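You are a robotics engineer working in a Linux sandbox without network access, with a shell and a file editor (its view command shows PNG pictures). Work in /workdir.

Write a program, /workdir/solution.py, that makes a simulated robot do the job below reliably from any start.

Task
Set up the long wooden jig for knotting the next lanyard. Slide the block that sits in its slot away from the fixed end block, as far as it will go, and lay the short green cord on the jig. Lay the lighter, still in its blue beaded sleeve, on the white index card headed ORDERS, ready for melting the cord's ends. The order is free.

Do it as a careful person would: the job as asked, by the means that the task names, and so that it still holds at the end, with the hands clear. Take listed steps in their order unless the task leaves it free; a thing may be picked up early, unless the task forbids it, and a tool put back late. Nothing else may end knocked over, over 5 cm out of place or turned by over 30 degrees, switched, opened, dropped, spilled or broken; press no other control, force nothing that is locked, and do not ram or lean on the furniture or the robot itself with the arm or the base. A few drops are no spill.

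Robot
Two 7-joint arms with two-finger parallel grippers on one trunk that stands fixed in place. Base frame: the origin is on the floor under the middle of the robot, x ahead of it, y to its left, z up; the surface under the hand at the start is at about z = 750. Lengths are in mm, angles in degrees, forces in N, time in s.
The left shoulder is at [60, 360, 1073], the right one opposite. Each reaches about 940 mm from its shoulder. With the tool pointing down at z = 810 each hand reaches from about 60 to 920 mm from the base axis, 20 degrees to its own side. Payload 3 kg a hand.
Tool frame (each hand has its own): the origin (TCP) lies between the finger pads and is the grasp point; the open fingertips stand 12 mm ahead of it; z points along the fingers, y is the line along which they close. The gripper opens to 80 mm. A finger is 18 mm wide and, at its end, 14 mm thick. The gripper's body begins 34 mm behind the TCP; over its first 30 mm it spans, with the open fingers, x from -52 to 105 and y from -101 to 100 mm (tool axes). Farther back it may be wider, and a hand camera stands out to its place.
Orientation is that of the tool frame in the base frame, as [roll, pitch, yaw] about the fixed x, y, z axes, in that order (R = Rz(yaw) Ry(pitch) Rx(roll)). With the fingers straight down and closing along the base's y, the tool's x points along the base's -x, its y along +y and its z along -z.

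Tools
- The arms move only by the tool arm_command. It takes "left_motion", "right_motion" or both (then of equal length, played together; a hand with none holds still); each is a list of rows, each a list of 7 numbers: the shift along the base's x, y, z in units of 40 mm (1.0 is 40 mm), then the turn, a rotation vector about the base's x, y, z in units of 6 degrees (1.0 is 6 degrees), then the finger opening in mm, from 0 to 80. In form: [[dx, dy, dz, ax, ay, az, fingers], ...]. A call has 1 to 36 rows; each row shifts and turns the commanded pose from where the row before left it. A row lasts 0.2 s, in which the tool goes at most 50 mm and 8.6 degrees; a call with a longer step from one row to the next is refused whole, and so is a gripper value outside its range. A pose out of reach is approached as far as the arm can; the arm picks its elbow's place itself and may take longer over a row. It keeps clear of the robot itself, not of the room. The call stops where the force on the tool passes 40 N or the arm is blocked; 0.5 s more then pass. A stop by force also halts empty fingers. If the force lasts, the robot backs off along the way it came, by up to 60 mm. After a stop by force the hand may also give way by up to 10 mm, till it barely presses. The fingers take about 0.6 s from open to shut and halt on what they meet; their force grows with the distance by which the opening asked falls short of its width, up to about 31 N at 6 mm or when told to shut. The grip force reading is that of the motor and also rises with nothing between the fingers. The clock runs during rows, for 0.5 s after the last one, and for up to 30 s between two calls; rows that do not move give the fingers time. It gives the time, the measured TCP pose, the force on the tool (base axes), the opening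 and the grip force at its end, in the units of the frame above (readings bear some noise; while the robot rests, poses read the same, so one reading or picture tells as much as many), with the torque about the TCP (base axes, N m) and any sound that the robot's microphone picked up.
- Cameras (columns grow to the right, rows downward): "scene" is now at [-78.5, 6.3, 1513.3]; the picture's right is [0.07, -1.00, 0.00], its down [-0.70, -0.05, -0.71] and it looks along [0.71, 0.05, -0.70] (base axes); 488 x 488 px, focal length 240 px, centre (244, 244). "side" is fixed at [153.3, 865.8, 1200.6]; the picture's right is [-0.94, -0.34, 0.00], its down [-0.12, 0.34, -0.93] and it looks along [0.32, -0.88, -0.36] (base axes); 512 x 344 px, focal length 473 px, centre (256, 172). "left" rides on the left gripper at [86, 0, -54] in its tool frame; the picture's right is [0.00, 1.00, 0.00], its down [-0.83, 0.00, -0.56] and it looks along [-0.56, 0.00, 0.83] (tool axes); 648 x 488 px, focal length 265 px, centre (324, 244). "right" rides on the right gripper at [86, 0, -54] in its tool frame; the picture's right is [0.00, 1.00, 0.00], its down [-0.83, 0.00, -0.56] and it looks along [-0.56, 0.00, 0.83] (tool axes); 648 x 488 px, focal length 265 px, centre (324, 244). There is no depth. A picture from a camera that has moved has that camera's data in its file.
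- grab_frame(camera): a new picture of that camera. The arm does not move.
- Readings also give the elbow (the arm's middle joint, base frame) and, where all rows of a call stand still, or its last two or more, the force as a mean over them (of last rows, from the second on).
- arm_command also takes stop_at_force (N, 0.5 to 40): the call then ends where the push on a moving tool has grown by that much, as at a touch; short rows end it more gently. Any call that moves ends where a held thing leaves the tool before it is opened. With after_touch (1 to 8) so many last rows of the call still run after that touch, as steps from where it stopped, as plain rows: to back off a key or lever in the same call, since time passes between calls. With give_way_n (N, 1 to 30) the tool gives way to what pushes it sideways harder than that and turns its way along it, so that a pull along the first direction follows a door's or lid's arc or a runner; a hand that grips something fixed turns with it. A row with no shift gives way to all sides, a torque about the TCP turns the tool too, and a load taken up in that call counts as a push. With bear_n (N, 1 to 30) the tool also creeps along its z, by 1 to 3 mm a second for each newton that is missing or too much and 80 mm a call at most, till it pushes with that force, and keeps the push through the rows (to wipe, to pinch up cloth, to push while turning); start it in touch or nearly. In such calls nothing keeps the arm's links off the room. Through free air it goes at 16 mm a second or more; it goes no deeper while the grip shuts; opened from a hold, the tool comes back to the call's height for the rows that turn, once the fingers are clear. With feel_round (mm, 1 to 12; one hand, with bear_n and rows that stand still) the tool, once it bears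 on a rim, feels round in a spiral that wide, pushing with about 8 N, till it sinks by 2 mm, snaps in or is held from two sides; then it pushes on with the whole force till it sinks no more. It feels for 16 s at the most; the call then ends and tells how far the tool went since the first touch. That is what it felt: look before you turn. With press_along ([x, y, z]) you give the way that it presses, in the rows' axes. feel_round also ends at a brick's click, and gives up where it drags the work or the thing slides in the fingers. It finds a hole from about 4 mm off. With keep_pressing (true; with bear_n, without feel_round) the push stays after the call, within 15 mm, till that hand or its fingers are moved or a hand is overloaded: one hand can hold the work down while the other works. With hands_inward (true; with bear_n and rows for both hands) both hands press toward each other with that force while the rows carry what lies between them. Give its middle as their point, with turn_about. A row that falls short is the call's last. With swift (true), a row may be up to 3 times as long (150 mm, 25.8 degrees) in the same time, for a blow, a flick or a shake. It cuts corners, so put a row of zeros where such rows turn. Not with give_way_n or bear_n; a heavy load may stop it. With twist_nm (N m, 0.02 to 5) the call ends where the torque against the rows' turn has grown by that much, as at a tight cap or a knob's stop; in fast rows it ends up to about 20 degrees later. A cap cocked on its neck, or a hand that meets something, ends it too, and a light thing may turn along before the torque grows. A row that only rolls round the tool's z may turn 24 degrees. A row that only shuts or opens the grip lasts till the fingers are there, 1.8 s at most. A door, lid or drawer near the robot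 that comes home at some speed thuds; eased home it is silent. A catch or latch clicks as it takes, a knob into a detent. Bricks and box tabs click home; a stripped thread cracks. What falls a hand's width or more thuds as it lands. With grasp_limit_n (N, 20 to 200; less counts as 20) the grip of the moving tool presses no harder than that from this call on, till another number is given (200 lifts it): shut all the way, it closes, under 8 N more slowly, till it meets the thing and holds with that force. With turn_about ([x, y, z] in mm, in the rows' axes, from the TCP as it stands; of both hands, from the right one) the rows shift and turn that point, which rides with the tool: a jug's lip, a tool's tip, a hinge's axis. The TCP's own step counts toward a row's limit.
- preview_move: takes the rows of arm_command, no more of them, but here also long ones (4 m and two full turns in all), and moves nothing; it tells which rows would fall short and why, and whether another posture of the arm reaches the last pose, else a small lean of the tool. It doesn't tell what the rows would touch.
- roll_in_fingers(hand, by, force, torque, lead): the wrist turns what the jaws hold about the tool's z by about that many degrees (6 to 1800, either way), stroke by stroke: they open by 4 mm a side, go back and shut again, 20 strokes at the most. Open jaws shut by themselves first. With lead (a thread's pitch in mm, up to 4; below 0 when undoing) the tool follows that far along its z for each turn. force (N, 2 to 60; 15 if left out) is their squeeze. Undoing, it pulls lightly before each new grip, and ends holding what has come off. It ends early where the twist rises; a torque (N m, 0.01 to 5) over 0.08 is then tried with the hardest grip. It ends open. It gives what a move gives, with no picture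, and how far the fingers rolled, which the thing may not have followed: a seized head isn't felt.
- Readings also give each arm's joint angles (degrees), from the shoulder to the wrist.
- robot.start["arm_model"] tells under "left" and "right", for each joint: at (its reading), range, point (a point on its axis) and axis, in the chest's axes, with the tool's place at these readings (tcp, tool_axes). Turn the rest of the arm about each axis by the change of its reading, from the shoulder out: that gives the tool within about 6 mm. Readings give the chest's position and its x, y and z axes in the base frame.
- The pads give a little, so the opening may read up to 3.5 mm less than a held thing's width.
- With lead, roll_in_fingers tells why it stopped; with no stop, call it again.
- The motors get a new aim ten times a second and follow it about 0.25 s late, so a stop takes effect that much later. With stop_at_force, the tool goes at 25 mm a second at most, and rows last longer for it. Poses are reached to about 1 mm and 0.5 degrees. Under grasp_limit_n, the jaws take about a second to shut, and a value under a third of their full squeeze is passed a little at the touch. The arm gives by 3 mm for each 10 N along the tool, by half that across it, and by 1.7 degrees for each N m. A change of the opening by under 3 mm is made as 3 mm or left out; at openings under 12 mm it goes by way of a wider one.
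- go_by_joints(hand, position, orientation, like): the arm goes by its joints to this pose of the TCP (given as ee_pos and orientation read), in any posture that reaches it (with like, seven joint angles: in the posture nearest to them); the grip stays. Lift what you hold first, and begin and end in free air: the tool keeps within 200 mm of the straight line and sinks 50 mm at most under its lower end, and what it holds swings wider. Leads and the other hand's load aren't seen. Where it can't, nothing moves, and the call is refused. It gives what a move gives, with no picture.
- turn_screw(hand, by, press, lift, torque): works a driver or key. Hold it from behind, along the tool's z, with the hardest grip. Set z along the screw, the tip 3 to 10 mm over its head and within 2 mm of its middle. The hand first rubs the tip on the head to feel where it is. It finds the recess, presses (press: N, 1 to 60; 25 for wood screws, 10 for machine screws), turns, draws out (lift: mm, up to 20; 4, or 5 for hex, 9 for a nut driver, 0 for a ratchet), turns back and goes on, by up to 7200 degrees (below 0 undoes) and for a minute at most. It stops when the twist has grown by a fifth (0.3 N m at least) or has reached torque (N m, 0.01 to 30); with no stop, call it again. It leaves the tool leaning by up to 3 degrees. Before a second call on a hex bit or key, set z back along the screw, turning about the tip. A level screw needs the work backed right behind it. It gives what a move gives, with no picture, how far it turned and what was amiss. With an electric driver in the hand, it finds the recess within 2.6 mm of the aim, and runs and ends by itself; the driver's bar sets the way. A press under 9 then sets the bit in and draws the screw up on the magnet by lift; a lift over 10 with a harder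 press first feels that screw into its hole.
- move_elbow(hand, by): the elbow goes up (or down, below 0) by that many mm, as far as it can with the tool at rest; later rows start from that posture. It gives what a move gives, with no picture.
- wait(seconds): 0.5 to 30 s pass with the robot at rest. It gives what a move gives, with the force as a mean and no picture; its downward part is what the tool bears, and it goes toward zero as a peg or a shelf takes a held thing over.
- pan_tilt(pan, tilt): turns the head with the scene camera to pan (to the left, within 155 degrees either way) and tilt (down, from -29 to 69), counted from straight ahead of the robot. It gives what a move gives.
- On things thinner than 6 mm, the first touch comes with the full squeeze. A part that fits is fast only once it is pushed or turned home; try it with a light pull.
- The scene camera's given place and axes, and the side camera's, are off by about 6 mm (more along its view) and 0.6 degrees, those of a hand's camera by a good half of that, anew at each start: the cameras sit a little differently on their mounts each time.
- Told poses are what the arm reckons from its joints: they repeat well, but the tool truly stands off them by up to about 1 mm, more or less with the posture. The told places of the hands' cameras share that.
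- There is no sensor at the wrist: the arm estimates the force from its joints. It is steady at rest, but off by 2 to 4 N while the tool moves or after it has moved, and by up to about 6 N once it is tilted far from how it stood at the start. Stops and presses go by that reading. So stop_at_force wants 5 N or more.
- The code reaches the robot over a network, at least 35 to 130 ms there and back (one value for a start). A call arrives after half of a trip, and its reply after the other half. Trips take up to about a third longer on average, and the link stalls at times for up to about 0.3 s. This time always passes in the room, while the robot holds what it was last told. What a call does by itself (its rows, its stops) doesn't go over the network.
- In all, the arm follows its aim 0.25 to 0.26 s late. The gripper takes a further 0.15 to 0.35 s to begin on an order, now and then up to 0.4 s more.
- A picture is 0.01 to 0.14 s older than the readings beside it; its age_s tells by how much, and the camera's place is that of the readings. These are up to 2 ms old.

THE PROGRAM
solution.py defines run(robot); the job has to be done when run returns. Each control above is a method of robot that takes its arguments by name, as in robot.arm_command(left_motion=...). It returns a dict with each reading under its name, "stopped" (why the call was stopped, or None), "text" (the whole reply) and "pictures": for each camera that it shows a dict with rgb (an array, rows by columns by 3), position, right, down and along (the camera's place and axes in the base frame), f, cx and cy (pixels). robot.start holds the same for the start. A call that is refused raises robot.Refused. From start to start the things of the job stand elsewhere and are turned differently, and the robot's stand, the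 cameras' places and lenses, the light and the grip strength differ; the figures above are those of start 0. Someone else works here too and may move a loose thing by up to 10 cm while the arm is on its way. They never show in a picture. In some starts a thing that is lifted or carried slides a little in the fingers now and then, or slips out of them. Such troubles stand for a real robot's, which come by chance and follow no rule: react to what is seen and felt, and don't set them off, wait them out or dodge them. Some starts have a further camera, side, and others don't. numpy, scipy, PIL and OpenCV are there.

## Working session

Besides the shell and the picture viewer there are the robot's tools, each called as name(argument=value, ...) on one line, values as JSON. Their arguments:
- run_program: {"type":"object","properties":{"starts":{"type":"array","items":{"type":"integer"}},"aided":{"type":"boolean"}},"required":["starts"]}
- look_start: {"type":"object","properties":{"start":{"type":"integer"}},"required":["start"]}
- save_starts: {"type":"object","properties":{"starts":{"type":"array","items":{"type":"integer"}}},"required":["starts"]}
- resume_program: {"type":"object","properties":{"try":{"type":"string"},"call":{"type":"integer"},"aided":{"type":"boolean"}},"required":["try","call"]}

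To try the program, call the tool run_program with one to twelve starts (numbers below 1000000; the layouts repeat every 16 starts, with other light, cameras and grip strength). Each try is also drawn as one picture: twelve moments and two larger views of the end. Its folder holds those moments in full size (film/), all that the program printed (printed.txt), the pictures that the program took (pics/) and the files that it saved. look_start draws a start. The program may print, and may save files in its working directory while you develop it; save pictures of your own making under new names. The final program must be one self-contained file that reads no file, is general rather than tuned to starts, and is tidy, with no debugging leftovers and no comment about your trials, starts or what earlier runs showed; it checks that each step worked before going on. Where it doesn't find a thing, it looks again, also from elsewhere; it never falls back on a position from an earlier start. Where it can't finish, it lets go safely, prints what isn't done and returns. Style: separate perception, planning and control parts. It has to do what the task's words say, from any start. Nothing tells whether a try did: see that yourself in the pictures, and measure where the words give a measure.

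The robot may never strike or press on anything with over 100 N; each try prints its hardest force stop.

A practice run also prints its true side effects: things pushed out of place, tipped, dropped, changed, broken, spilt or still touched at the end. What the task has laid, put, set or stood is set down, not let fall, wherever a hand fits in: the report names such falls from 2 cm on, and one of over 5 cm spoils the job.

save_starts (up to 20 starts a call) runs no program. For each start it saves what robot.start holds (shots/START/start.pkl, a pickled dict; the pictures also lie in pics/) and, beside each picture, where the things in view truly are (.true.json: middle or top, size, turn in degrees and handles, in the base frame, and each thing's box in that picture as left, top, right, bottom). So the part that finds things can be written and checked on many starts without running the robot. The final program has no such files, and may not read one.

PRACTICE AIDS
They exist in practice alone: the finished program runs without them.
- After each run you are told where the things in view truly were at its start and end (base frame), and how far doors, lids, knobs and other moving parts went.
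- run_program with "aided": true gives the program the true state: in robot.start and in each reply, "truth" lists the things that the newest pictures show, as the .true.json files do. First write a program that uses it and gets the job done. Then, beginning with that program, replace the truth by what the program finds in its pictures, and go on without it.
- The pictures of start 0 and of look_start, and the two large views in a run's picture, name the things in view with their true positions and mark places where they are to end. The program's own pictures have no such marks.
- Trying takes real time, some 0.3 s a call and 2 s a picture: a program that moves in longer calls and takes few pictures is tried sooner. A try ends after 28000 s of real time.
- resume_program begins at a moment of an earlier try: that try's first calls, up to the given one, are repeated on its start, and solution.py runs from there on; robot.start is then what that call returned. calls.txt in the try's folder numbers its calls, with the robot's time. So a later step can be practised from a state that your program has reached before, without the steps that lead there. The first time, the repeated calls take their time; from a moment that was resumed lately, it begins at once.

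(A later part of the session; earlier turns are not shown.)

```bash
cd /workdir && cat src/p3_control.py
```

```text
# ======================================================================================
# Control
# ======================================================================================

TOUCH_FORCE = 6.0
ATTEMPTS = 6


class Setback(Exception):
    """A step did not go as planned; the hands withdraw and it is begun anew."""


class Arms:
    """Moves both hands and takes their cameras' pictures."""

    def __init__(self, robot):
        self.robot = robot
        self.state = robot.start
        self.opening = {hand: OPEN for hand in HANDS}
        self.shots = {hand: [] for hand in HANDS}
        self.mount = {hand: np.zeros(6) for hand in HANDS}
        for hand in HANDS:
            self._calibrate(hand, robot.start["pictures"][hand])

    def _frame(self, hand):
        axes = Rotation.from_euler("xyz", self.state[f"{hand}_orientation"], degrees=True).as_matrix()
        return np.array(self.state[f"{hand}_ee_pos"], float), axes

    def pose(self, hand):
        position, axes = self._frame(hand)
        yaw = bearing(axes[:, 1]) - 90
        return wound(hand, Pose(position, yaw, np.degrees(np.arctan2(-axes[:, 2] @ heading(yaw), -axes[2, 2]))))

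    def poses(self):
        return {hand: self.pose(hand) for hand in HANDS}

    def width(self, hand):
        return self.state[f"{hand}_grip_width"]

    # ---- Pictures

    def _calibrate(self, hand, picture):
        if len(self.shots[hand]) < 3 and self.width(hand) > OPEN - 2:
            self.shots[hand].append((picture, self.width(hand)))
            self.mount[hand] = calibrate_mount(self.shots[hand])

    def look(self, hand, load=None):
        """A new view from a hand's camera. load: points of a held thing that block its sight."""
        picture = self.robot.grab_frame(camera=hand)["pictures"][hand]
        self._calibrate(hand, picture)
        hidden = [hull for each in HANDS for hull in hand_hulls(*self._frame(each), self.width(each), each == hand)]
        if DEBUG_LOG is not None: DEBUG_LOG.append(dict(hand=hand, pic=picture, mount=self.mount[hand], hidden=hidden + ([] if load is None else [load]), t=self.state["time_s"]))
        return View(picture, self.mount[hand], hidden if load is None else [*hidden, load])

    # ---- Rows

    def _rows(self, hand, poses):
        position, axes = self._frame(hand)
        rows = []
        for pose in poses:
            turn = Rotation.from_matrix(pose.axes @ axes.T).as_rotvec(degrees=True)
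            rows.append([*((pose.position - position) / 40).tolist(), *(turn / 6).tolist(), self.opening[hand]])
            position, axes = pose.position, pose.axes
        return rows

    def _steps(self, paths, pace, ease):
        """Each hand's path from where it is, cut into steps that the hands make together."""
        paths = {hand: [self.pose(hand), *(wound(hand, pose) for pose in path)] for hand, path in paths.items()}
        steps = {hand: [] for hand in paths}
        for legs in zip(*(zip(path, path[1:]) for path in paths.values())):
            parts = np.linspace(0, 1, int(max(a.way_to(b) for a, b in legs) / pace) + 2)[1:]
            for hand, (a, b) in zip(paths, legs):
                steps[hand] += [a.towards(b, ease(part)) for part in parts]
        return steps

    def _play(self, rows, **options):
        """Run each hand's rows; gives the reason why they were stopped, if they were."""
        count = len(next(iter(rows.values())))
        for first in range(0, count, 36):
            motions = {f"{hand}_motion": part[first:first + 36] for hand, part in rows.items()}
            self.state = self.robot.arm_command(**motions, **options)
            if DEBUG_LOG is not None: trace(self.state, rows, options)
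            if self.state["stopped"]:
                break
        return self.state["stopped"]

    def reaches(self, paths):
        """Whether the robot's own preview has the hands follow these poses (as many for each)."""
        steps = self._steps(paths, 330.0, lambda part: part)
        reply = self.robot.preview_move(**{f"{hand}_motion": self._rows(hand, poses) for hand, poses in steps.items()})
        if DEBUG_LOG is not None and "fall short" in reply["text"]: print("PREVIEW", len(list(steps.values())[0]), reply["text"][:400])
        return "fall short" not in reply["text"]

    # ---- Moves

    def move(self, paths, pace=30.0, settle=1, **options):
        """Glide through each hand's poses (as many for each) at about pace mm a row, and check the arrival."""
        for _ in range(3):
            steps = self._steps(paths, pace, lambda part: part * part * (3 - 2 * part))
            stopped = self._play({hand: self._rows(hand, poses + poses[-1:] * settle) for hand, poses in steps.items()},
                                 **options)
            if stopped:
                raise Setback(f"a move was stopped: {stopped}")
            paths = {hand: path[-1:] for hand, path in paths.items()}
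            miss = max(self.pose(hand).way_to(wound(hand, path[-1])) for hand, path in paths.items())
            if miss < 5:
                return
            if miss > 40:
                break
        raise Setback("a hand fell short of its aim")

    def aloft(self, hand):
        pose = self.pose(hand)
        return pose.at_height(max(pose.h, CRUISE_H))

    def park(self, *hands):
        away = [hand for hand in hands if np.linalg.norm(self.pose(hand).position - PARKED[hand].position) > 30]
        if away:
            self.move({hand: [self.aloft(hand), PARKED[hand]] for hand in away})

    def travel(self, hand, pose):
        """Bring a hand over the top of everything to a pose, with the other hand out of its way."""
        self.park(other_hand(hand))
        self.move({hand: [self.aloft(hand), pose.at_height(max(pose.h, CRUISE_H)), pose]})

    def creep(self, shifts, step, force):
        """Shift hands slowly till the push on one has grown by force. Tells whether it did."""
        count = int(max(np.linalg.norm(shift) for shift in shifts.values()) / step) + 1
        rows = {hand: [[*(shift / count / 40).tolist(), 0.0, 0.0, 0.0, self.opening[hand]]] * count
                for hand, shift in shifts.items()}
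        return bool(self._play(rows, stop_at_force=force))

    def lower(self, heights, step=5.0, ground=-np.inf):
        """Lower hands to these heights. Tells whether they were borne up: below ground, or twice at one level."""
        borne_at = np.inf
        for _ in range(5):
            if not self.creep({hand: up(h - self.pose(hand).h) for hand, h in heights.items()}, step, TOUCH_FORCE):
                return False
            level = np.mean([self.pose(hand).h for hand in heights])
            if level < ground or borne_at - level < 1.5:
                break
            borne_at = level
        return True

    def touch_down(self, hand, h, lift):
        """Lower a hand till it is borne, which should be at the height h, and lift it a little.

        Gives how much higher it was borne.
        """
        if not self.lower({hand: h + 10}):
            self.lower({hand: h - 7}, step=2.0, ground=h + 3.5)
        borne_at = self.pose(hand).h
        self.nudge(hand, up(lift))
        return borne_at - h

    def nudge(self, hand, shift):
        self._play({hand: [[*(shift / 40).tolist(), 0.0, 0.0, 0.0, self.opening[hand]]]})

    def grip(self, opening, *hands):
        self.opening.update({hand: opening for hand in hands})
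        self._play({hand: [[0.0] * 6 + [opening]] * 3 for hand in hands})

    def withdraw(self):
        """Let go, rise straight up and open wide."""
        for hand in HANDS:
            if self.opening[hand] == 0:
                self.grip(min(self.width(hand) + 20, OPEN), hand)
        for hand in HANDS:
            rise = CRUISE_H - self.pose(hand).h
            if rise > 5:
                count = int(rise / 25) + 1
                self._play({hand: [[0.0, 0.0, rise / count / 40, 0.0, 0.0, 0.0, self.opening[hand]]] * count})
        narrow = [hand for hand in HANDS if self.opening[hand] < OPEN]
        if narrow:
            self.grip(OPEN, *narrow)


class Job:
    """The three steps, each begun from a fresh look and judged by another."""

    def __init__(self, robot):
        self.arms = Arms(robot)
        self.jig = self.cord = self.card = self.lighter = None
        self.overviews, self.views = [], []

    # ---- Finding things

    def survey(self):
        """A first look at the whole table with both hands."""
        self.arms.move({hand: [self.arms.aloft(hand), look_pose((520, y), 0, 12)]
                        for hand, y in (("left", 260), ("right", -130))})
        views = [self.arms.look(hand) for hand in HANDS]
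        self.overviews = views
        self.jig = find_jig(views)
        self.card = find_card(views[0]) or find_card(views[1])
        self.lighter = find_lighter(views[1]) or find_lighter(views[0])
        cords = [find_cord(view, self.jig) for view in views]
        self.cord = max(filter(None, cords), key=lambda cord: cord.length, default=None)

    def look_at(self, target, yaws):
        for hand, pose in plan_looks(target, yaws, self.arms.poses())[:3]:
            try:
                self.arms.travel(hand, pose)
            except Setback:
                continue
            view = self.arms.look(hand)
            self.views = [*self.views[-4:], view]
            return view
        return None

    def locate(self, name, last, find, aim, is_good=lambda view, thing: True):
        """Look where a thing was last seen, then from all round, till a good view of it is had.

        aim gives the place to look at for a thing and the hand's yaws that suit it.
        """
        vantages = [(target, [yaw]) for target, yaw in VANTAGES]
        queue = self.looks_round(*aim(last)) + vantages if last else vantages
        followed = 0
        while queue:
            view = self.look_at(*queue.pop(0))
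            thing = view and find(view)
            if thing and (is_good(view, thing) or followed == 4):
                return thing
            if thing:
                queue.insert(0, self.looks_round(*aim(thing))[followed % 3])
                followed += 1
        raise Setback(f"the {name} was not found")

    @staticmethod
    def looks_round(target, yaws):
        return [(target, [yaw + turn for yaw in yaws]) for turn in (0, 35, -35)]

    def locate_jig(self):
        self.jig = self.locate("jig", self.jig, lambda view: find_jig([view], self.jig),
                               lambda jig: (jig.origin, [jig.yaw + 90, jig.yaw - 90]),
                               lambda view, jig: shows_well(view, jig.footprint(BOARD) + up(BOARD[2])))

    def locate_cord(self):
        self.cord = self.locate("green cord", self.cord, lambda view: find_cord(view, self.jig),
                                lambda cord: (cord.at(0), [cord.yaw_at(0) + 90, cord.yaw_at(0) - 90]),
                                lambda view, cord: cord.length > 0.9 * CORD_LENGTH and shows_well(view, cord.points))

    def locate_card(self):
        self.card = self.locate("card", self.card, lambda view: find_card(view, self.card),
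                                lambda card: (card.origin, [0]),
                                lambda view, card: shows_well(view, card.footprint(CARD)))

    def locate_lighter(self):
        self.lighter = self.locate("lighter", self.lighter, find_lighter, lambda lighter: (lighter.origin, [0, 15]),
                                   lambda view, lighter: shows_well(view, lighter.footprint(SLEEVE)))

    def clutter(self, *known):
        on_jig = [(self.jig.footprint(BOARD), 28)] if self.jig else []
        return Clutter(self.overviews + self.views, [*on_jig, *known])

    def choose(self, name, place, plan):
        """The first of plan's carries that the arm can follow; while there is none, more is seen of the place."""
        for yaw in (None, 50, -50):
            if yaw is not None:
                self.look_at(place, [yaw])
            for carry in islice(plan(), 10):
                self.arms.park(other_hand(carry.hand))
                if self.arms.reaches({carry.hand: carry.path}):
                    return carry
        raise Setback(f"no way was found to carry the {name}")

    def confirm_jig(self, *hands):
        """The jig's exact place, from hands that are just above it."""
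        jig = refit_jig([self.arms.look(hand) for hand in hands], self.jig)
        if jig is None or jig.shift_to(self.jig, BOARD[0] / 2) > 12:
            raise Setback("the jig is no longer where it was seen")
        return jig

    # ---- Checks

    def slider_done(self):
        self.locate_jig()
        return slider_is_out(self.jig)

    def cord_done(self):
        """Judged in the view of the jig that the slider's check has just taken, or else in another."""
        cord = find_cord(self.views[-1], self.jig)
        if not cord_is_on_jig(cord, self.jig):
            self.cord = cord or self.cord
            self.locate_cord()
            self.jig = find_jig(self.views[-1:], self.jig) or self.jig
            cord = find_cord(self.views[-1], self.jig)
        self.cord = cord or self.cord
        return cord_is_on_jig(self.cord, self.jig)

    def lighter_done(self):
        self.locate_card()
        self.lighter = find_lighter(self.views[-1]) or self.lighter
        if not (self.lighter and lighter_is_on_card(find_lighter(self.views[-1]), self.card)):
            self.locate_lighter()
        return lighter_is_on_card(self.lighter, self.card)

    # ---- The slider

    def slide(self):
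        arms, jig = self.arms, self.jig
        for plan in plan_slide(jig):
            paths = plan.paths(jig)
            if arms.reaches(paths):
                break
        else:
            raise Setback("the jig's blocks are out of reach")
        arms.move({hand: [arms.aloft(hand), *path[:2]] for hand, path in paths.items()})
        jig = self.jig = self.confirm_jig(*HANDS)
        grips = plan.grips(jig)
        arms.move({hand: [grip.at_height(PIN_TOP + 20)] for hand, grip in grips.items()})
        if arms.lower({hand: grip.h for hand, grip in grips.items()}):
            raise Setback("the fingers came down on something")
        arms.grip(0.0, *HANDS)
        if any(abs(arms.width(hand) - BLOCK[1] + 1) > 5 for hand in HANDS):
            raise Setback("the fingers missed a block")
        start = arms.pose(plan.puller).position
        for force in (15, 25, 35):
            left = SLIDER_STOP_U - jig.slider_u - (arms.pose(plan.puller).position - start) @ heading(jig.yaw)
            if force == 15 or left > 3:
                arms.creep({plan.puller: (left + 12) * heading(jig.yaw)}, 4.0, force)
        arms.grip(OPEN, *HANDS)
        arms.move({hand: [arms.pose(hand).at_height(HOVER_H), arms.aloft(hand)] for hand in HANDS})

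    # ---- Picking up and putting down

    def pick(self, hand, grasp, opening, lift, widths):
        """Close on a thing from just above it, with the fingertips lift above what bears it."""
        self.arms.opening[hand] = opening
        self.arms.move({hand: [grasp.at_height(PIN_TOP + 20)]})
        if self.arms.touch_down(hand, grasp.h - lift, lift) > 5:
            raise Setback("the fingers came down on something")
        self.arms.grip(0.0, hand)
        self.check_hold(hand, widths)

    def check_hold(self, hand, widths):
        if not widths[0] < self.arms.width(hand) < widths[1]:
            raise Setback(f"the {hand} hand does not hold what it should")

    def put_down(self, hand, pose, opening):
        self.arms.touch_down(hand, pose.h - 1, 0.5)
        self.arms.grip(opening, hand)

    def carry_back(self, carry, widths, opening):
        """After a setback, return what is still in the hand to where it was taken from."""
        arms, hand = self.arms, carry.hand
        if arms.opening[hand] == 0 and arms.width(hand) > widths[0]:
            h = max(arms.pose(hand).h, carry.route[0].h)
            with suppress(Setback):
                arms.move({hand: [arms.pose(hand).at_height(h), carry.grasp.at_height(h)]}, pace=12)
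            self.put_down(hand, carry.grasp, opening)

    # ---- The cord

    def lay_cord(self):
        arms, widths = self.arms, (1.0, 9.0)
        carry = self.choose("cord", self.cord.at(0),
                            lambda: plan_cord(self.cord, self.jig, self.clutter((self.cord.points, 16))))
        if DEBUG_LOG is not None: print("CORD PLAN", carry.hand, carry.grasp, carry.offset, carry.final, carry.release)
        hand = carry.hand
        arms.travel(hand, carry.grasp.at_height(CORD_CARRY_H))
        seen = find_cord(arms.look(hand), self.jig)
        if seen is None or np.median(seen.gaps_to(self.cord)) > 6:
            self.cord = seen or self.cord
            raise Setback("the cord has been moved")
        across = heading(carry.grasp.yaw + 90)
        nearest = seen.nearest(carry.grasp.position)
        grasp = carry.grasp.shifted(np.clip((nearest - carry.grasp.position) @ across, -6, 6) * across)
        self.pick(hand, grasp, CORD_OPENING, 0.8, widths)
        try:
            arms.move({hand: carry.route[:2]}, pace=10, settle=4)
            self.check_hold(hand, widths)
            if carry.final:
                planned, self.jig = self.jig, self.confirm_jig(hand)
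                lay = [pose.carried(planned, self.jig) for pose in (*carry.route[1:], carry.release)]
                arms.move({hand: lay}, pace=5, stop_at_force=12)
                arms.grip(20.0, hand)
                self.cord = Cord(self.jig.to_world([[-CORD_LENGTH / 2, 0, 0], [CORD_LENGTH / 2, 0, 0]]))
            else:
                self.put_down(hand, carry.release, CORD_OPENING)
                self.cord = Cord(self.cord.points + carry.release.position - carry.grasp.position)
        except Setback:
            self.carry_back(carry, widths, CORD_OPENING)
            raise

    # ---- The lighter

    def lay_lighter(self):
        if not self.move_lighter():
            self.arms.withdraw()
            self.locate_card()
            self.locate_lighter()
            self.move_lighter()

    def move_lighter(self):
        """Carry the lighter one stage; tells whether that ended on the card."""
        arms, widths, lighter = self.arms, (SLEEVE[2] - 4, SLEEVE[1] + 4), self.lighter
        known = (lighter.footprint(LIGHTER), 12), (self.card.footprint(CARD), 10)
        carry = self.choose("lighter", lighter.origin,
                            lambda: plan_lighter(lighter, self.card, self.jig, self.clutter(*known)))
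        if DEBUG_LOG is not None: print("LIGHTER PLAN", carry)
        hand = carry.hand
        arms.travel(hand, carry.grasp.at_height(HOVER_H + 15))
        seen = find_lighter(arms.look(hand))
        self.lighter = seen or lighter
        if seen is None or lighter.shift_to(seen, SLEEVE[0] / 2) > 16:
            raise Setback("the lighter has been moved")
        self.pick(hand, carry.grasp.carried(lighter, seen), SLEEVE_OPENING, 2.0, widths)
        try:
            arms.move({hand: carry.route}, pace=14)
            self.check_hold(hand, widths)
            release = self.aim_at_card(carry) if carry.final else carry.release
            self.put_down(hand, release, SLEEVE_OPENING)
        except Setback:
            self.carry_back(carry, widths, SLEEVE_OPENING)
            raise
        finally:
            self.lighter = arms.pose(hand).spot
        return carry.final

    def aim_at_card(self, carry):
        """With the lighter held over the card, follow the card if it is seen to lie a little off."""
        arms, hand = self.arms, carry.hand
        here = arms.pose(hand)
        load = here.spot.footprint(LIGHTER) + up(here.h - carry.release.h)
        card = find_card(arms.look(hand, np.r_[load, load + up(SLEEVE[2])]), self.card)
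        if DEBUG_LOG is not None: print("CARD FROM ABOVE", card, self.card)
        if card is None or card.shift_to(self.card, CARD[0] / 2) > 25:
            return carry.release
        release = carry.release.carried(self.card, card)
        arms.move({hand: [release.at_height(here.h)]}, pace=14)
        return release

    # ---- The whole job

    def work(self):
        """Check the steps in turn and do the first that is not done, till all are. Gives what is left undone."""
        steps = {"the block is not slid to the end of its slot": (self.slider_done, self.slide),
                 "the green cord is not laid on the jig": (self.cord_done, self.lay_cord),
                 "the lighter is not laid on the card": (self.lighter_done, self.lay_lighter)}
        tries = dict.fromkeys(steps, 0)
        with suppress(Setback):
            self.survey()
        while True:
            for lack, (is_done, act) in steps.items():
                if tries[lack] > ATTEMPTS:
                    continue
                try:
                    if is_done():
                        continue
                    if tries[lack] < ATTEMPTS:
                        act()
                except (Setback, self.arms.robot.Refused) as setback:
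                    print(f"Setback: {setback}")
                tries[lack] += 1
                self.arms.withdraw()
                break
            else:
                return [lack for lack in steps if tries[lack] > ATTEMPTS]


def run(robot):
    job = Job(robot)
    undone = job.work()
    with suppress(Setback):
        job.arms.park(*HANDS)
    print("Not done: " + "; ".join(undone) if undone else "Done.")
```

```bash
cd /workdir && cat src/p1_perception.py
```

```text
# ======================================================================================
# Perception
# ======================================================================================

DEBUG = False
UNKNOWN_HEIGHT = 220.0
WOOD_CHROMA = np.array([0.27, 0.0, -0.34])  # log colour of the table top in neutral light
FINGER_EDGES = np.array([  # edges of one finger that its own camera sees; y counts from the pad
    [[9, 0.7, 10.2], [9, 14.0, 10.3]], [[9, 9.5, 10.2], [9, 9.6, -4.6]],
    [[9, 14.6, 10.2], [9, 14.8, -4.6]], [[-9, 0.5, -4.6], [-9, 8.0, -4.6]],
    [[9, 15.9, -4.9], [9, 27.1, -21.4]], [[-9, 8.0, -4.8], [-9, 15.8, -19.9]],
    [[-9, 0.5, 3.0], [-9, 0.5, -4.0]], [[9, 8.1, -5.0], [9, 19.1, -21.6]]])


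def lookup(image, pixels):
    """Bilinear samples of an image; zero outside it."""
    flat = np.clip(pixels.reshape(-1, 2) - 0.5, -1e4, 1e4).astype(np.float32)
    grid = np.concatenate([flat, np.zeros((512 - len(flat) % 512, 2), np.float32)]).reshape(-1, 512, 2)
    values = cv2.remap(image, grid, None, cv2.INTER_LINEAR).reshape(-1, *image.shape[2:])
    return values[:len(flat)].reshape(*pixels.shape[:-1], *image.shape[2:])


class View:
    """A picture with its camera's place, in log colours that are balanced on the table's wood."""

    def __init__(self, picture, mount=np.zeros(6), hidden=()):
        """mount: the camera's shift and turn from its told place; hidden: hulls of robot parts."""
        told = np.array([picture["right"], picture["down"], picture["along"]], float)
        self.origin = np.asarray(picture["position"], float) + mount[:3] @ told
        self.axes = Rotation.from_rotvec(-mount[3:], degrees=True).as_matrix() @ told
        self.focal = float(picture["f"])
        self.centre = np.array([picture["cx"], picture["cy"]], float)
        self.colour = np.log(np.asarray(picture["rgb"], np.float32) + 8)
        self.open = self._open_pixels(hidden)
        self.colour -= (self._wood_colour() - WOOD_CHROMA).astype(np.float32)
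        self._gradients = {}

    def _open_pixels(self, hidden):
        mask = np.ones(self.colour.shape[:2], np.uint8)
        for points in hidden:
            ahead = points[(points - self.origin) @ self.axes[2] > 10]
            if len(ahead) > 2:
                cv2.fillConvexPoly(mask, cv2.convexHull(self.project(ahead).astype(np.int32)), 0)
        return cv2.erode(mask, np.ones((7, 7), np.uint8), borderValue=0).astype(np.float32)

    def _wood_colour(self):
        colours = self.colour[::4, ::4][self.open[::4, ::4] > 0]
        light = colours[colours[:, 0] >= np.median(colours[:, 0]) - 0.3]
        warmth = light[:, 0] - light[:, 2]
        return np.median(light[warmth >= np.percentile(warmth, 30)], axis=0)

    def project(self, points):
        local = (points - self.origin) @ self.axes.T
        return self.centre + self.focal * local[..., :2] / np.maximum(local[..., 2:], 1e-2)

    def sees(self, points):
        return lookup(self.open, self.project(points)) > 0.99

    def colours(self, points):
        return lookup(self.colour, self.project(points))

    def along_rays(self, points, h):
        """Where the lines of sight through the points meet the level h."""
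        rays = points - self.origin
        return self.origin + rays * (TABLE_Z + h - self.origin[2]) / rays[..., 2:]

    def normals(self, points, tangents):
        along = self.project(points + 0.1 * tangents) - self.project(points)
        along /= np.linalg.norm(along, axis=-1, keepdims=True) + 1e-9
        return np.stack([-along[..., 1], along[..., 0]], -1)

    def edge(self, pixels, normals, blur):
        """How much faster brightness and warmth change across the normals than along the edge."""
        if blur not in self._gradients:
            bands = np.dstack([self.colour.mean(2), 1.5 * (self.colour[..., 2] - self.colour[..., 0])])
            dy, dx = np.gradient(cv2.GaussianBlur(bands, (0, 0), blur), axis=(0, 1))
            self._gradients[blur] = np.dstack([dx, dy]) * np.float32(np.hypot(blur, 1.0))
        g = lookup(self._gradients[blur], pixels)
        nx, ny = normals[..., :1], normals[..., 1:]
        across = np.linalg.norm(g[..., :2] * nx + g[..., 2:] * ny, axis=-1)
        along = np.linalg.norm(g[..., :2] * ny - g[..., 2:] * nx, axis=-1)
        return np.maximum(across - along, 0.0)

    def evidence(self, points, tangents, blur):
        """From 0 to 1: how clearly the picture has an edge at each point of a model."""
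        return np.tanh(self.edge(self.project(points), self.normals(points, tangents), blur) / 0.08)

    def nearest_edges(self, points, tangents, reach):
        """The best edge within reach (pixels) across each point: pixels, normals and weights."""
        pixels, normals = self.project(points), self.normals(points, tangents)
        steps = np.arange(-reach, reach + 0.1, 0.25)
        strength = self.edge(pixels[:, None] + steps[:, None] * normals[:, None], normals[:, None], 1.0)
        best = (np.sqrt(strength) * np.exp(-0.3 * (steps / reach) ** 2)).argmax(1)
        weights = np.tanh(strength.max(1) / 0.1) * (best > 0) * (best < len(steps) - 1)
        return pixels + steps[best, None] * normals, normals, weights


class Plan:
    """A view redrawn as seen from straight above, true to scale at the level h."""

    def __init__(self, view, h, pitch):
        height = view.origin[2] - TABLE_Z - h
        span = min(1.5 * height + 60, 480.0)
        middle = view.origin + heading(bearing(view.axes[1])) * 0.25 * span
        self.h, self.pitch = h, pitch
        self.corner = middle[:2] - span
        self.size = int(2 * span / pitch)
        pixels = view.project(self.to_world(np.indices((self.size, self.size)).T))
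        self.colour = lookup(view.colour, pixels)
        self.seen = lookup(view.open, pixels) > 0.99

    def to_world(self, cells):
        """World points of cells, which are given as (column, row)."""
        flat = self.corner + np.asarray(cells, float) * self.pitch
        return np.concatenate([flat, np.full_like(flat[..., :1], TABLE_Z + self.h)], -1)

    def read(self, image, points):
        return lookup(image, (points[..., :2] - self.corner) / self.pitch + 0.5)

    def bands(self):
        """Red, green and blue, with the grain smoothed away."""
        return np.moveaxis(cv2.GaussianBlur(self.colour, (0, 0), 0.8), 2, 0)


def shows_well(view, points):
    """Whether the view has the points in it, unhidden and from steeply above."""
    rays = points.mean(0) - view.origin
    return bool(view.sees(points).mean() > 0.97 and np.hypot(*rays[:2]) < -0.8 * rays[2])


def sample_edges(edges, step):
    """Points and unit tangents along straight edges, leaving out their very ends."""
    points, tangents = [], []
    for a, b in np.asarray(edges, float):
        length = np.linalg.norm(b - a)
        count = max(int(length / step), 3)
        points.append(a + np.outer((np.arange(count) + 0.7) / (count + 0.4), b - a))
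        tangents.append(np.tile((b - a) / length, (count, 1)))
    return np.concatenate(points), np.concatenate(tangents)


def rectangle(u0, u1, v0, v1, h):
    corners = [(u0, v0, h), (u1, v0, h), (u1, v1, h), (u0, v1, h)]
    return [(corners[i], corners[(i + 1) % 4]) for i in range(4)]


def centred_rectangle(size, h):
    return rectangle(-size[0] / 2, size[0] / 2, -size[1] / 2, size[1] / 2, h)


def hand_hulls(position, axes, opening, own_camera):
    """World points of each convex part of a hand, for masking it out of pictures."""
    body = [box((-14, 14), (-101, 101), (-50, -34))] if own_camera else body_boxes()
    return [position + box_points(part, 20) @ axes.T for part in finger_boxes(opening) + body]


def calibrate_mount(shots):
    """A hand camera's true place on its mount, from its own fingers in (picture, opening) pairs."""
    level = dict(position=np.zeros(3), right=[1, 0, 0], down=[0, 1, 0], along=[0, 0, 1])
    edge_points, edge_tangents = sample_edges(FINGER_EDGES, 1.2)
    seen = []
    for picture, opening in shots:
        points = edge_points + [0, opening / 2, 0]
        points = (np.r_[points, points * [1, -1, 1]] - CAMERA_AT) @ CAMERA_AXES.T
        tangents = np.r_[edge_tangents, edge_tangents * [1, -1, 1]] @ CAMERA_AXES.T
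        seen.append((View({**picture, **level}), points, tangents))

    def moved(points, mount):
        return Rotation.from_rotvec(-mount[3:], degrees=True).apply(points - mount[:3])

    shifts = np.array(list(product(np.arange(-9, 9.1), np.arange(-9, 9.1), np.arange(-18, 18.1, 2))))
    scores = sum(view.evidence(points[::2] - shifts[:, None], tangents[::2], 2.0).mean(1)
                 for view, points, tangents in seen)
    mount = np.r_[shifts[scores.argmax()], 0.0, 0.0, 0.0]
    for reach in (4, 3, 2):
        found = [view.nearest_edges(moved(points, mount), tangents, reach) for view, points, tangents in seen]

        def misfit(trial):
            across = [w * ((view.project(moved(points, trial)) - q) * n).sum(1)
                      for (view, points, _), (q, n, w) in zip(seen, found)]
            return np.concatenate([*across, trial[3:] * [8.0, 5.0, 3.0]])

        mount = least_squares(misfit, mount, loss="soft_l1", f_scale=0.5).x
    return mount


# ---- Fitting outlines ----------------------------------------------------------------

def in_sight(view, spot, points, boxes):
    """Which points of a thing are hidden neither by the robot nor by the thing's own boxes."""
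    visible = view.sees(spot.to_world(points))
    rays = spot.to_local(view.origin) - points
    rays[np.abs(rays) < 1e-6] = 1e-6
    for low, high in boxes:
        a, b = (low + 0.3 - points) / rays, (high - 0.3 - points) / rays
        enter, leave = np.minimum(a, b).max(1), np.maximum(a, b).min(1)
        visible &= (enter > leave) | (leave < 0)
    return visible


def fit_outline(views, spot, outline, boxes, reaches):
    """Shift and turn a spot till the outline that rides on it lies on the pictures' edges."""
    points, tangents = outline
    for reach in reaches:
        found = []
        for view in views:
            keep = in_sight(view, spot, points, boxes)
            if keep.sum() >= 10:
                edges = view.nearest_edges(spot.to_world(points[keep]), tangents[keep] @ spot.axes, reach)
                found.append((view, points[keep], *edges))
        if not found:
            break

        def misfit(step):
            trial = Spot(spot.x + step[0], spot.y + step[1], spot.yaw + step[2])
            across = [w * ((view.project(trial.to_world(p)) - q) * n).sum(1) for view, p, q, n, w in found]
            return np.concatenate([*across, 0.05 * step])

        step = least_squares(misfit, np.zeros(3), loss="cauchy", f_scale=reach / 3, max_nfev=12).x
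        spot = replace(spot, x=spot.x + step[0], y=spot.y + step[1], yaw=spot.yaw + step[2])
    return spot


def outline_evidence(views, spot, outline, boxes, blur=1.5):
    """The edge evidence at each point of an outline in each view; NaN where it is out of sight."""
    points, tangents = outline
    return np.array([np.where(in_sight(view, spot, points, boxes),
                              view.evidence(spot.to_world(points), tangents @ spot.axes, blur), np.nan)
                     for view in views])


def white_rectangles(view, size, h, turn_step, count):
    """The likeliest spots for a white rectangle of that size at the level h."""
    plan = Plan(view, h, 2.5)
    white = np.where(plan.seen, cv2.GaussianBlur(plan.colour.min(2), (0, 0), 0.7), np.nan).astype(np.float32)
    long, wide = (int(round(s / plan.pitch / 2)) for s in size)
    middle = (plan.size - 1) / 2
    found = []
    for yaw in np.arange(0, 180, turn_step):
        matrix = cv2.getRotationMatrix2D((middle, middle), float(yaw), 1.0)
        turned = cv2.warpAffine(white, matrix, white.shape, borderValue=np.nan)
        sides = []
        for axis, gap, kernel in ((0, wide, (2 * long, 1)), (1, long, (1, 2 * wide))):
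            rise = np.nan_to_num(np.clip((np.roll(turned, -2, axis) - np.roll(turned, 2, axis)) / 0.35, -1, 1))
            rise = cv2.blur(rise, kernel)
            sides.append((np.roll(rise, gap, axis), -np.roll(rise, -gap, axis)))
        score = 2 * size[0] * np.minimum(*sides[0]) + size[1] * (sides[1][0] + sides[1][1])
        _, best, _, cell = cv2.minMaxLoc(score)
        place = plan.to_world(cv2.invertAffineTransform(matrix) @ [*cell, 1.0])
        found.append((best / (2 * sum(size[:2])), Spot(place[0], place[1], float(yaw))))
    spots = []
    for score, spot in sorted(found, key=lambda item: -item[0]):
        if score > 0.15 and all(spot.shift_to(other, size[0] / 2) > 30 for other in spots):
            spots.append(spot)
    return spots[:count]


# ---- The jig -------------------------------------------------------------------------

def block_edges(u):
    u0, u1 = u - BLOCK[0] / 2, u + BLOCK[0] / 2
    v0, v1 = BLOCK_V - BLOCK[1] / 2, BLOCK_V + BLOCK[1] / 2
    uprights = [((a, b, BOARD[2]), (a, b, BLOCK_TOP)) for a in (u0, u1) for b in (v0, v1)]
    return rectangle(u0, u1, v0, v1, BLOCK_TOP) + rectangle(u0, u1, v0, v1, BOARD[2]) + uprights


JIG_OUTLINE = sample_edges(centred_rectangle(BOARD, BOARD[2]) + rectangle(*RULER, BOARD[2])
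                           + rectangle(*TRACK, BOARD[2]) + block_edges(FIXED_U), 4.0)
SLIDER_OUTLINE = sample_edges(block_edges(0.0), 3.0)


def whole_jig_outline(jig):
    return (np.r_[JIG_OUTLINE[0], SLIDER_OUTLINE[0] + [jig.slider_u, 0, 0]],
            np.r_[JIG_OUTLINE[1], SLIDER_OUTLINE[1]])


def edge_gain(views, spot, outline, boxes, blur=1.5):
    """Edges that are there count for a model, and edges that are missing count against it."""
    return float(np.nansum(outline_evidence(views, spot, outline, boxes, blur) - 0.4))


def fit_slider(views, jig):
    def gain(u):
        trial = replace(jig, slider_u=float(u))
        return edge_gain(views, trial, whole_jig_outline(trial), trial.boxes())

    rough = max(np.arange(TRACK[0], TRACK[1] - 14, 2.0), key=gain)
    return replace(jig, slider_u=float(max(rough + np.arange(-1.5, 1.6, 0.5), key=gain)))


def jigs_along_ruler(views, ruler):
    """Both ways in which a jig may lie under a white strip, each at its best place along it."""
    ruler = fit_outline(views, ruler, sample_edges(rectangle(-140, 140, -9, 9, BOARD[2])[::2], 4.0), [], (6, 3))
    across_only = np.abs(JIG_OUTLINE[1][:, 0]) < 0.5
    ends = (JIG_OUTLINE[0][across_only], JIG_OUTLINE[1][across_only])
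    for yaw in (ruler.yaw, ruler.yaw + 180):
        line = Spot(ruler.x, ruler.y, yaw)
        trials = [Jig(*line.to_world([u, -np.mean(RULER[2:]), 0])[:2], yaw) for u in np.arange(-130, 131, 2.0)]
        yield max(trials, key=lambda jig: edge_gain(views, jig, ends, jig.boxes()[:2], 2.0))


def face_colours(views, jig, u, v):
    """Samples of a part of the board's face, as far as it is in sight."""
    points = box_points(box(u, v, (BOARD[2], BOARD[2])), 3.0)
    return np.concatenate([view.colours(jig.to_world(points[in_sight(view, jig, points, jig.boxes())]))
                           for view in views])


def looks_like_jig(views, jig):
    """Whether the board is of plain wood, with a paler ruler on it."""
    ruler = face_colours(views, jig, (-138, 138), (RULER[2] + 4, RULER[3] - 4))
    wood = np.r_[face_colours(views, jig, (-120, 160), (-14, 0)), face_colours(views, jig, (-120, 160), (17, 35))]
    if min(len(ruler), len(wood)) < 60:
        return False
    warmth = wood[:, 0] - wood[:, 2]
    paler = np.median(ruler[:, 2]) - np.median(wood[:, 2])
    woody = np.mean((warmth > 0.2) & (wood[:, 0] - wood[:, 1] < 0.5))
    if DEBUG: print('   jig', jig, f'paler {paler:.2f} woody {woody:.2f} red {np.median(wood[:, 0]):.2f}')
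    return bool(paler > 0.3 and woody > 0.7 and np.median(wood[:, 0]) > -0.5)


def refit_jig(views, jig):
    """The jig fitted anew from about where it lies; None if the edges do not bear it out there."""
    outline = whole_jig_outline(jig)
    jig = fit_outline(views, jig, outline, jig.boxes(), (8, 4, 2))
    evidence = outline_evidence(views, jig, outline, jig.boxes())
    seen = ~np.isnan(evidence)
    across = np.abs(outline[1][:, 0]) < 0.5
    if seen.any(0).mean() < 0.3 or seen[:, across].sum() < 15:
        return None
    if DEBUG: print('   jig ev', evidence[seen].mean().round(2), np.nanmean(evidence[:, across]).round(2), seen.any(0).mean().round(2))
    return jig if evidence[seen].mean() > 0.62 and np.nanmean(evidence[:, across]) > 0.45 else None


def settle_jig(views, jig):
    """The jig with its slider, fitted from a rough place; None if there is no jig."""
    jig = refit_jig(views, fit_slider(views, fit_outline(views, jig, JIG_OUTLINE, jig.boxes()[:2], (6, 3))))
    return jig if jig and looks_like_jig(views, jig) else None


def find_jig(views, last=None):
    fits = [settle_jig(views, last)] if last else []
    if not any(fit and last.shift_to(fit, BOARD[0] / 2) < 6 for fit in fits):
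        size = (RULER[1] - RULER[0], RULER[3] - RULER[2])
        for view in views:
            for ruler in white_rectangles(view, size, BOARD[2], 2.5, 2):
                fits += [settle_jig(views, jig) for jig in jigs_along_ruler(views, ruler)]
    return max(filter(None, fits), key=lambda jig: edge_gain(views, jig, whole_jig_outline(jig), jig.boxes()),
               default=None)


# ---- The card ------------------------------------------------------------------------

CARD_OUTLINE = sample_edges(centred_rectangle(CARD, 1.0), 3.0)


def has_card_outline(view, spot):
    """Whether an outline of the card's size lies there, paler inside than outside."""
    evidence = outline_evidence([view], spot, CARD_OUTLINE, [])[0]
    seen = ~np.isnan(evidence)
    if seen.mean() < 0.5 or evidence[seen].mean() < 0.65:
        return False
    inside, outside = (view.colours(spot.to_world(CARD_OUTLINE[0][seen] * scale))[:, 2]
                       for scale in ([0.93, 0.88, 1], [1.1, 1.16, 1]))
    return bool(np.median(inside - outside) > 0.2)


def is_headed_paper(view, spot):
    """Whether the face is white, with bold writing along one long side and none along the other."""
    face = spot.to_world(np.dstack([*np.mgrid[-56:57, -32:33], np.ones((113, 65))]))
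    colours, seen = view.colours(face), view.sees(face)
    light = cv2.GaussianBlur(colours.mean(2), (0, 0), 1.2)
    ink = cv2.morphologyEx(light, cv2.MORPH_BLACKHAT, np.ones((21, 21), np.uint8)) * seen
    plain, headed = sorted([ink[:, :22].mean(), ink[:, -22:].mean()])
    red, _, blue = np.median(colours[seen], axis=0)
    if DEBUG: print('   card ink', round(plain, 3), round(headed, 3), red.round(2), blue.round(2))
    return bool(blue > 0.2 and red - blue < 0.25 and plain < 0.045 and headed > 2.5 * plain + 0.02)


def find_card(view, last=None):
    """The card; at its last place it is known again even where something covers its heading."""
    if last:
        spot = fit_outline([view], last, CARD_OUTLINE, [], (8, 4, 2))
        if last.shift_to(spot, CARD[0] / 2) < 15 and has_card_outline(view, spot):
            return spot
    for rough in white_rectangles(view, CARD, 1.0, 5.0, 3):
        spot = fit_outline([view], rough, CARD_OUTLINE, [], (8, 4, 2))
        if has_card_outline(view, spot) and is_headed_paper(view, spot):
            return spot
    return None


# ---- The lighter ---------------------------------------------------------------------

def fit_sleeve(plan, turquoise, middle):
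    """The turn that puts the turquoise band between two pale ends, with bare ground alongside."""
    def mirrored(u, v):
        points = box_points(box(u, v, (plan.h, plan.h)), 2.0)
        return np.concatenate([points * [a, b, 1] for a in (1, -1) for b in (1, -1)])

    band, ends, sides = mirrored((0, 21), (1, 12)), mirrored((26, 32), (1, 11)), mirrored((0, 32), (18, 24))
    coolness = plan.colour[..., 2] - plan.colour[..., 0]
    ground = np.median(plan.read(coolness, Spot(*middle, 0.0).to_world(sample_edges(rectangle(-50, 50, -50, 50, 0), 4)[0])))
    strange = np.clip((coolness - ground) / 0.3, 0, 1)

    def score(spot):
        def mean(image, zone):
            return plan.read(image, spot.to_world(zone)).mean()
        return (mean(turquoise, band) - mean(turquoise, sides) - 0.5 * mean(turquoise, ends)
                + 0.5 * (mean(strange, ends) - mean(strange, sides)))

    spots = [Spot(*(middle + v * heading(yaw + 90)[:2]), yaw) for yaw in np.arange(0, 180, 2.0) for v in (-2, 0, 2)]
    spot = max(spots, key=score)
    pale = np.percentile(plan.read(plan.colour, spot.to_world(ends))[:, 0], 60)
    return score(spot), spot, pale - np.percentile(plan.read(plan.colour, spot.to_world(band))[:, 0], 30)


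def find_lighter(view):
    """The lighter's beaded sleeve, known by its turquoise band and its white ends."""
    plan = Plan(view, 0.75 * SLEEVE[2], 1.0)
    red, green, blue = plan.bands()
    turquoise = plan.seen & (green - red > 0.25) & (blue - red > 0.45) & (np.abs(blue - green - 0.28) < 0.25)
    patches = cv2.morphologyEx(turquoise.astype(np.uint8), cv2.MORPH_CLOSE, np.ones((9, 9), np.uint8))
    fits = []
    for contour in cv2.findContours(patches, cv2.RETR_EXTERNAL, cv2.CHAIN_APPROX_SIMPLE)[0]:
        hull = cv2.convexHull(contour)
        moments = cv2.moments(hull)
        if not 700 < moments["m00"] < 2000:
            continue
        middle = plan.to_world([moments["m10"] / moments["m00"], moments["m01"] / moments["m00"]])[:2]
        filled = cv2.fillConvexPoly(np.zeros(patches.shape, np.float32), hull, 1.0)
        score, spot, paler = fit_sleeve(plan, filled, middle)
        rim = spot.to_world(sample_edges(centred_rectangle(SLEEVE, plan.h), 4.0)[0])
        if DEBUG: print('   lighter', middle.round(), round(moments["m00"]), round(score, 2), round(paler, 2), view.sees(rim).mean())
        if score > 0.7 and paler > 0.3 and view.sees(rim).mean() > 0.9:
            axis, crown = (spot.to_local(view.along_rays(spot.origin + up(plan.h), h)) for h in (8.0, 14.0))
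            fits.append((score, Spot(*spot.to_world([crown[0], axis[1], 0])[:2], spot.yaw)))
    return max(fits, key=lambda fit: fit[0])[1] if fits else None


# ---- The cord ------------------------------------------------------------------------

def centre_line(cells, weights):
    """Order the cells of a thin, bent patch along it and average them in short pieces."""
    index = np.full(cells.max(0) + 3, -1)
    index[cells[:, 0], cells[:, 1]] = np.arange(len(cells))
    graph = sparse.csr_matrix((len(cells), len(cells)))
    for step in ((1, 0), (0, 1), (1, 1), (1, -1), (2, 1), (1, 2), (2, -1), (1, -2)):
        other = index[cells[:, 0] + step[0], cells[:, 1] + step[1]]
        linked = np.flatnonzero(other >= 0)
        graph += sparse.csr_matrix((np.full(len(linked), np.hypot(*step)), (linked, other[linked])), graph.shape)
    end = dijkstra(graph, directed=False, indices=0).argmax()
    station = dijkstra(graph, directed=False, indices=end)
    piece = (station / 4).astype(int)
    mass = np.bincount(piece, weights)
    sums = np.column_stack([np.bincount(piece, weights * c) for c in cells.T])
    line = sums[mass > 0] / mass[mass > 0, None]
    line[1:-1] = ndimage.uniform_filter1d(line, 3, axis=0)[1:-1]
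    return line


def green_lines(plan):
    """Centre lines of the thin, dark, green streaks on lighter ground."""
    red, green, blue = plan.bands()
    disc = cv2.getStructuringElement(cv2.MORPH_ELLIPSE, (13, 13))
    dark = cv2.morphologyEx(red, cv2.MORPH_BLACKHAT, disc)
    greener = cv2.morphologyEx(green - (red + blue) / 2, cv2.MORPH_TOPHAT, disc)
    streak = plan.seen & (dark > 0.25) & (greener > 0.06) & (green - red > -0.2) & (green - blue > -0.15)
    bridged = cv2.dilate(streak.astype(np.uint8), np.ones((3, 3), np.uint8))
    _, labels, stats, _ = cv2.connectedComponentsWithStats(bridged)
    for label in np.flatnonzero(stats[1:, cv2.CC_STAT_AREA] > 120) + 1:
        cells = np.argwhere(labels == label)
        at = tuple(cells.T)
        line = plan.to_world(centre_line(cells, streak[at] * np.minimum(greener[at], 0.4) ** 2)[:, ::-1])
        if len(line) < 6:
            continue
        across = np.cross(np.gradient(line, axis=0), up(1))
        across *= 8 / np.linalg.norm(across, axis=1, keepdims=True)
        core, one, other = (plan.read(plan.colour, line + k * across) for k in (0, 1, -1))
        r, g, b = np.median(core - (one + other) / 2, axis=0)
        ground = np.median(np.minimum(one, other)[:, 0])
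        width = streak[at].sum() / Cord(line).length
        c = np.median(core, axis=0)
        if DEBUG: print('   cord', line[len(line) // 2].round(), f'L{Cord(line).length:.0f} w{width:.1f} dark {-r:.2f} gr {g - r:.2f} gb {g - b:.2f} ground {ground:.2f} abs {c[1]-c[0]:.2f} {c[1]-c[2]:.2f}')
        if width < 8 and r < -0.3 and g - r > 0.0 and g - b > 0.0 and g - (r + b) / 2 > 0.08 and ground > -0.9:
            yield line


def join_lines(lines):
    """Lengthen the longest line by those that carry it on beyond a gap."""
    lines = sorted(lines, key=len)
    whole = lines.pop()
    for _ in range(2 * len(lines) + 2):
        whole = whole[::-1]
        onward = heading(bearing(whole[-1] - whole[-5]))
        for index, piece in product(range(len(lines)), (np.s_[:], np.s_[::-1])):
            gap = lines[index][piece][0] - whole[-1]
            if -5 < gap @ onward < 50 and np.linalg.norm(np.cross(gap, onward)) < 6 + 0.3 * gap @ onward:
                whole = np.r_[whole, lines.pop(index)[piece]]
                break
    return whole


def rest_on_jig(view, points, jig):
    """Move points along their lines of sight onto the first thing that would bear the cord."""
    placed = view.along_rays(points, CORD_RADIUS)
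    if jig:
        raised = view.along_rays(points, BOARD[2] + CORD_RADIUS)
        on_board = jig.overhang(BOARD, raised) < 1
        placed[on_board] = raised[on_board]
    return placed


def find_cord(view, jig):
    """As much of the green cord as the view shows."""
    lines = list(green_lines(Plan(view, BOARD[2] / 2, 1.0)))
    if not lines:
        return None
    cord = Cord(rest_on_jig(view, join_lines(lines), jig))
    return cord if 0.25 * CORD_LENGTH < cord.length < 1.2 * CORD_LENGTH else None


# ---- Free space ----------------------------------------------------------------------

def bare_table(view):
    """The pixels that show the table's wood, lit, shaded or shining, in wide smooth stretches."""
    smooth = cv2.GaussianBlur(view.colour, (0, 0), 1.0)
    red, green, blue = np.moveaxis(smooth, 2, 0)
    warm = green - blue
    woody = (np.abs(green - red + 0.45 * warm + 0.1) < 0.16) & (red > np.clip(0.2 - 3 * warm, -1.1, 0.3))
    even = np.hypot(*np.gradient(smooth, axis=(0, 1))).max(2) < 0.12
    rows, columns = np.indices(red.shape)
    rays = np.dstack([(np.dstack([columns, rows]) - view.centre) / view.focal, np.ones_like(red)])
    sinking = -rays @ view.axes[:, 2]
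    kernel = np.ones((3, 3), np.uint8)
    inner = cv2.erode((woody & even & (view.open > 0) & (sinking > 0.35)).astype(np.uint8), kernel)
    labels = cv2.connectedComponents(inner, connectivity=4)[1]
    pixel_area = ((view.origin[2] - TABLE_Z) / view.focal) ** 2 / np.maximum(sinking, 0.35) ** 3
    wide = np.bincount(labels.ravel(), (pixel_area * inner).ravel()) > 16000
    return cv2.dilate(wide[labels].astype(np.uint8), kernel).astype(np.float32)


class Clutter:
    """How high things may stand on the table: a place is free from the level at which bare wood shows past it."""

    CORNER = np.array([100.0, -700.0])
    SHAPE = (275, 350)
    PITCH = 4.0

    def __init__(self, views, known):
        """known: (points, radius) pairs for things that are accounted for in other ways."""
        cells = np.indices(self.SHAPE).transpose(1, 2, 0)
        places = np.dstack([self.CORNER + cells * self.PITCH, np.full(self.SHAPE, TABLE_Z)])
        self.height = np.full(self.SHAPE, UNKNOWN_HEIGHT, np.float32)
        for view in views:
            bare = bare_table(view)
            for h in np.r_[0:40:5, 40:100:10, 100:min(UNKNOWN_HEIGHT, view.origin[2] - TABLE_Z - 40):20]:
                doubtful = self.height > h
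                free = lookup(bare, view.project(places[doubtful] + up(h))) > 0.9
                self.height[doubtful] = np.where(free, h, self.height[doubtful])
        for points, radius in known:
            for row, column in self._cells(points):
                cv2.circle(self.height, (int(column), int(row)), int(radius / self.PITCH), 0.0, -1)
        # Narrow things seem higher from above than they can be.
        self.height = np.maximum(np.minimum(self.height, 25), ndimage.grey_opening(self.height, 7))
        self._widened = {}

    def _cells(self, points):
        cells = np.round((points[:, :2] - self.CORNER) / self.PITCH).astype(int)
        return np.clip(cells, 0, np.array(self.SHAPE) - 1)

    def clears(self, points, margin):
        """Whether all the points pass over whatever stands within margin of them."""
        if margin not in self._widened:
            self._widened[margin] = ndimage.maximum_filter(self.height, 2 * int(margin / self.PITCH) + 1)
        tallest = self._widened[margin][tuple(self._cells(points).T)]
        return bool(((tallest == 0) | (points[:, 2] - TABLE_Z > tallest)).all())
```

```bash
cd /workdir && cat tools/build.py tools/debug_tail.py tools/ed.py tools/rl.py; ls; ls runs; tail -50 solution.py
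```

```text
import sys,re
parts=[open(f'/workdir/src/{n}.py').read().strip('\n') for n in ('p0_head','p1_perception','p2_planning','p3_control')]
s='\n\n\n'.join(parts)+'\n'
if sys.argv[1:]==['final']:
    s='\n'.join(l for l in s.split('\n') if 'DEBUG' not in l)
else:
    s=s.replace('def run(robot):','def run_job(robot):')+open('/workdir/tools/debug_tail.py').read()
open('/workdir/solution.py','w').write(s)


DEBUG_LOG = []
TRACE = []
_print = print
def print(*a):
    TRACE.append(' '.join(str(x) for x in a))
    if str(a[0]).startswith(('Setback', 'Done', 'Not done')): _print(*[str(x)[:150] for x in a])
def trace(st, rows, options):
    TRACE.append(f"{st['time_s']:.1f} " + ' '.join(f"{h}[{len(r)}] {st[h+'_ee_pos']} {st[h+'_orientation']} F{st[h+'_wrist_force']} w{st[h+'_grip_width']}" for h, r in rows.items()) + f" {options or ''} {st['stopped'] or ''}")
def run(robot):
    import pickle, traceback
    np.set_printoptions(precision=1, suppress=True, legacy='1.25')
    try:
        run_job(robot)
    except Exception:
        _print(traceback.format_exc()[-900:])
    open('trace.txt', 'w').write('\n'.join(TRACE))
    pickle.dump(DEBUG_LOG, open('log.pkl', 'wb'))
import os
os.chdir('/workdir')
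def sub(p,*pairs):
    s=open(p).read()
    for a,b in zip(pairs[::2],pairs[1::2]):
        if isinstance(a,tuple):
            i=s.index(a[0]); j=s.index(a[1],i); s=s[:i]+b+s[j:]
        else:
            assert a in s,a
            s=s.replace(a,b)
    open(p,'w').write(s)
P0,P1,P2,P3=['src/'+n+'.py' for n in ('p0_head','p1_perception','p2_planning','p3_control')]
import sys,pickle,glob,re
from evalp import *
exec(open('/workdir/src/p2_planning.py').read())
def runlog(name):
    L=pickle.load(open(glob.glob(f'/workdir/runs/{name}*/log.pkl')[0],'rb'))
    return L
def view(e): return View(e['pic'],e['mount'],e['hidden'])
if __name__=='__main__':
    L=runlog(sys.argv[1]); print([(i,e['hand'][0],e['t']) for i,e in enumerate(L)] if len(sys.argv)<3 else '')
    ims=[]
    for i in map(int,sys.argv[2:]):
        v=view(L[i]); im=show(v); im=(im*(0.5+0.5*v.open[...,None])).astype(np.uint8)
        j=find_jig([v]); c=find_card(v); o=find_cord(v,j); l=find_lighter(v)
        if j: dots(im,v,j.to_world(whole_jig_outline(j)[0]),(0,0,255))
        if c: dots(im,v,c.to_world(CARD_OUTLINE[0]),(255,0,255))
        if o: dots(im,v,o.points,(255,255,0))
        if l: dots(im,v,l.to_world(sample_edges(centred_rectangle(SLEEVE,8),2)[0]),(255,0,0))
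        ims.append(label(im,f'{i} t{L[i]["t"]}'+(f' s{j.slider_u}' if j else '')+(f' L{o.length:.0f}' if o else '')))
    if ims: grid(ims,min(3,len(ims)),scale=.85)
pics
runs
shots
solution.py
src
start0
tools
002_start8
003_start8
004_start11
004_start5
005_start11
005_start5
006_start16
006_start18
006_start19
006_start23
006_start25
006_start29
006_start30
006_start31
008_start16
008_start19
009_start23
009_start25
009_start29
010_start23
                self.arms.withdraw()
                break
            else:
                return [lack for lack in steps if tries[lack] > ATTEMPTS]


def run_job(robot):
    job = Job(robot)
    undone = job.work()
    with suppress(Setback):
        job.arms.park(*HANDS)
    print("Not done: " + "; ".join(undone) if undone else "Done.")


DEBUG_LOG = []
TRACE = []
_print = print
def print(*a):
    TRACE.append(' '.join(str(x) for x in a))
    if str(a[0]).startswith(('Setback', 'Done', 'Not done')): _print(*[str(x)[:150] for x in a])
def trace(st, rows, options):
    TRACE.append(f"{st['time_s']:.1f} " + ' '.join(f"{h}[{len(r)}] {st[h+'_ee_pos']} {st[h+'_orientation']} F{st[h+'_wrist_force']} w{st[h+'_grip_width']}" for h, r in rows.items()) + f" {options or ''} {st['stopped'] or ''}")
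def run(robot):
    import pickle, traceback
    np.set_printoptions(precision=1, suppress=True, legacy='1.25')
    try:
        run_job(robot)
    except Exception:
        _print(traceback.format_exc()[-900:])
    open('trace.txt', 'w').write('\n'.join(TRACE))
    pickle.dump(DEBUG_LOG, open('log.pkl', 'wb'))

def run(robot):
    a = Arms(robot); a.park(*HANDS); out = []
    for (x, y) in ((305, -84), (305, -184), (280, -140)):
        jig = Jig(x, y, 95, 12.7)
        for hl in (-20, -12, 0, 10, 20):
            g = Pose(jig.to_world([FIXED_U, BLOCK_V, BLOCK_GRIP_H]), jig.yaw, hl)
            path = [g.shifted(-70 * heading(g.yaw)).at_height(CRUISE_H), g.at_height(HOVER_H), g]
            sp = [round(np.hypot(np.hypot(*w[:2]) - 88, w[2])) for w in [wrist_from_shoulder('right', q) for q in path]]
            st = a._steps({'right': path}, 330., lambda p: p)
            r = robot.preview_move(right_motion=a._rows('right', st['right']))
            out.append(f"{x},{y} lean {hl} {sp} n{len(st['right'])} {r['text'][:170]}")
    jig = Jig(305, -84, 95, 12.7)
    for hl, pl in ((-12, -12), (-6, -12), (0, -12), (0, 0), (5, -15), (10, -20), (15, -25)):
        g = {'right': Pose(jig.to_world([FIXED_U, BLOCK_V, BLOCK_GRIP_H]), jig.yaw, hl), 'left': Pose(jig.to_world([12.7, BLOCK_V, BLOCK_GRIP_H]), jig.yaw + 180, pl)}
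        st = a._steps({h: [q.shifted(-70 * heading(q.yaw)).at_height(CRUISE_H), q.at_height(HOVER_H), q] for h, q in g.items()}, 330., lambda p: p)
        r = robot.preview_move(**{h + '_motion': a._rows(h, p) for h, p in st.items()})
        out.append(f"both {hl} {pl} n{len(st['right'])} {r['text'][:300]}")
    open('trace.txt', 'w').write('\n'.join(out))
```

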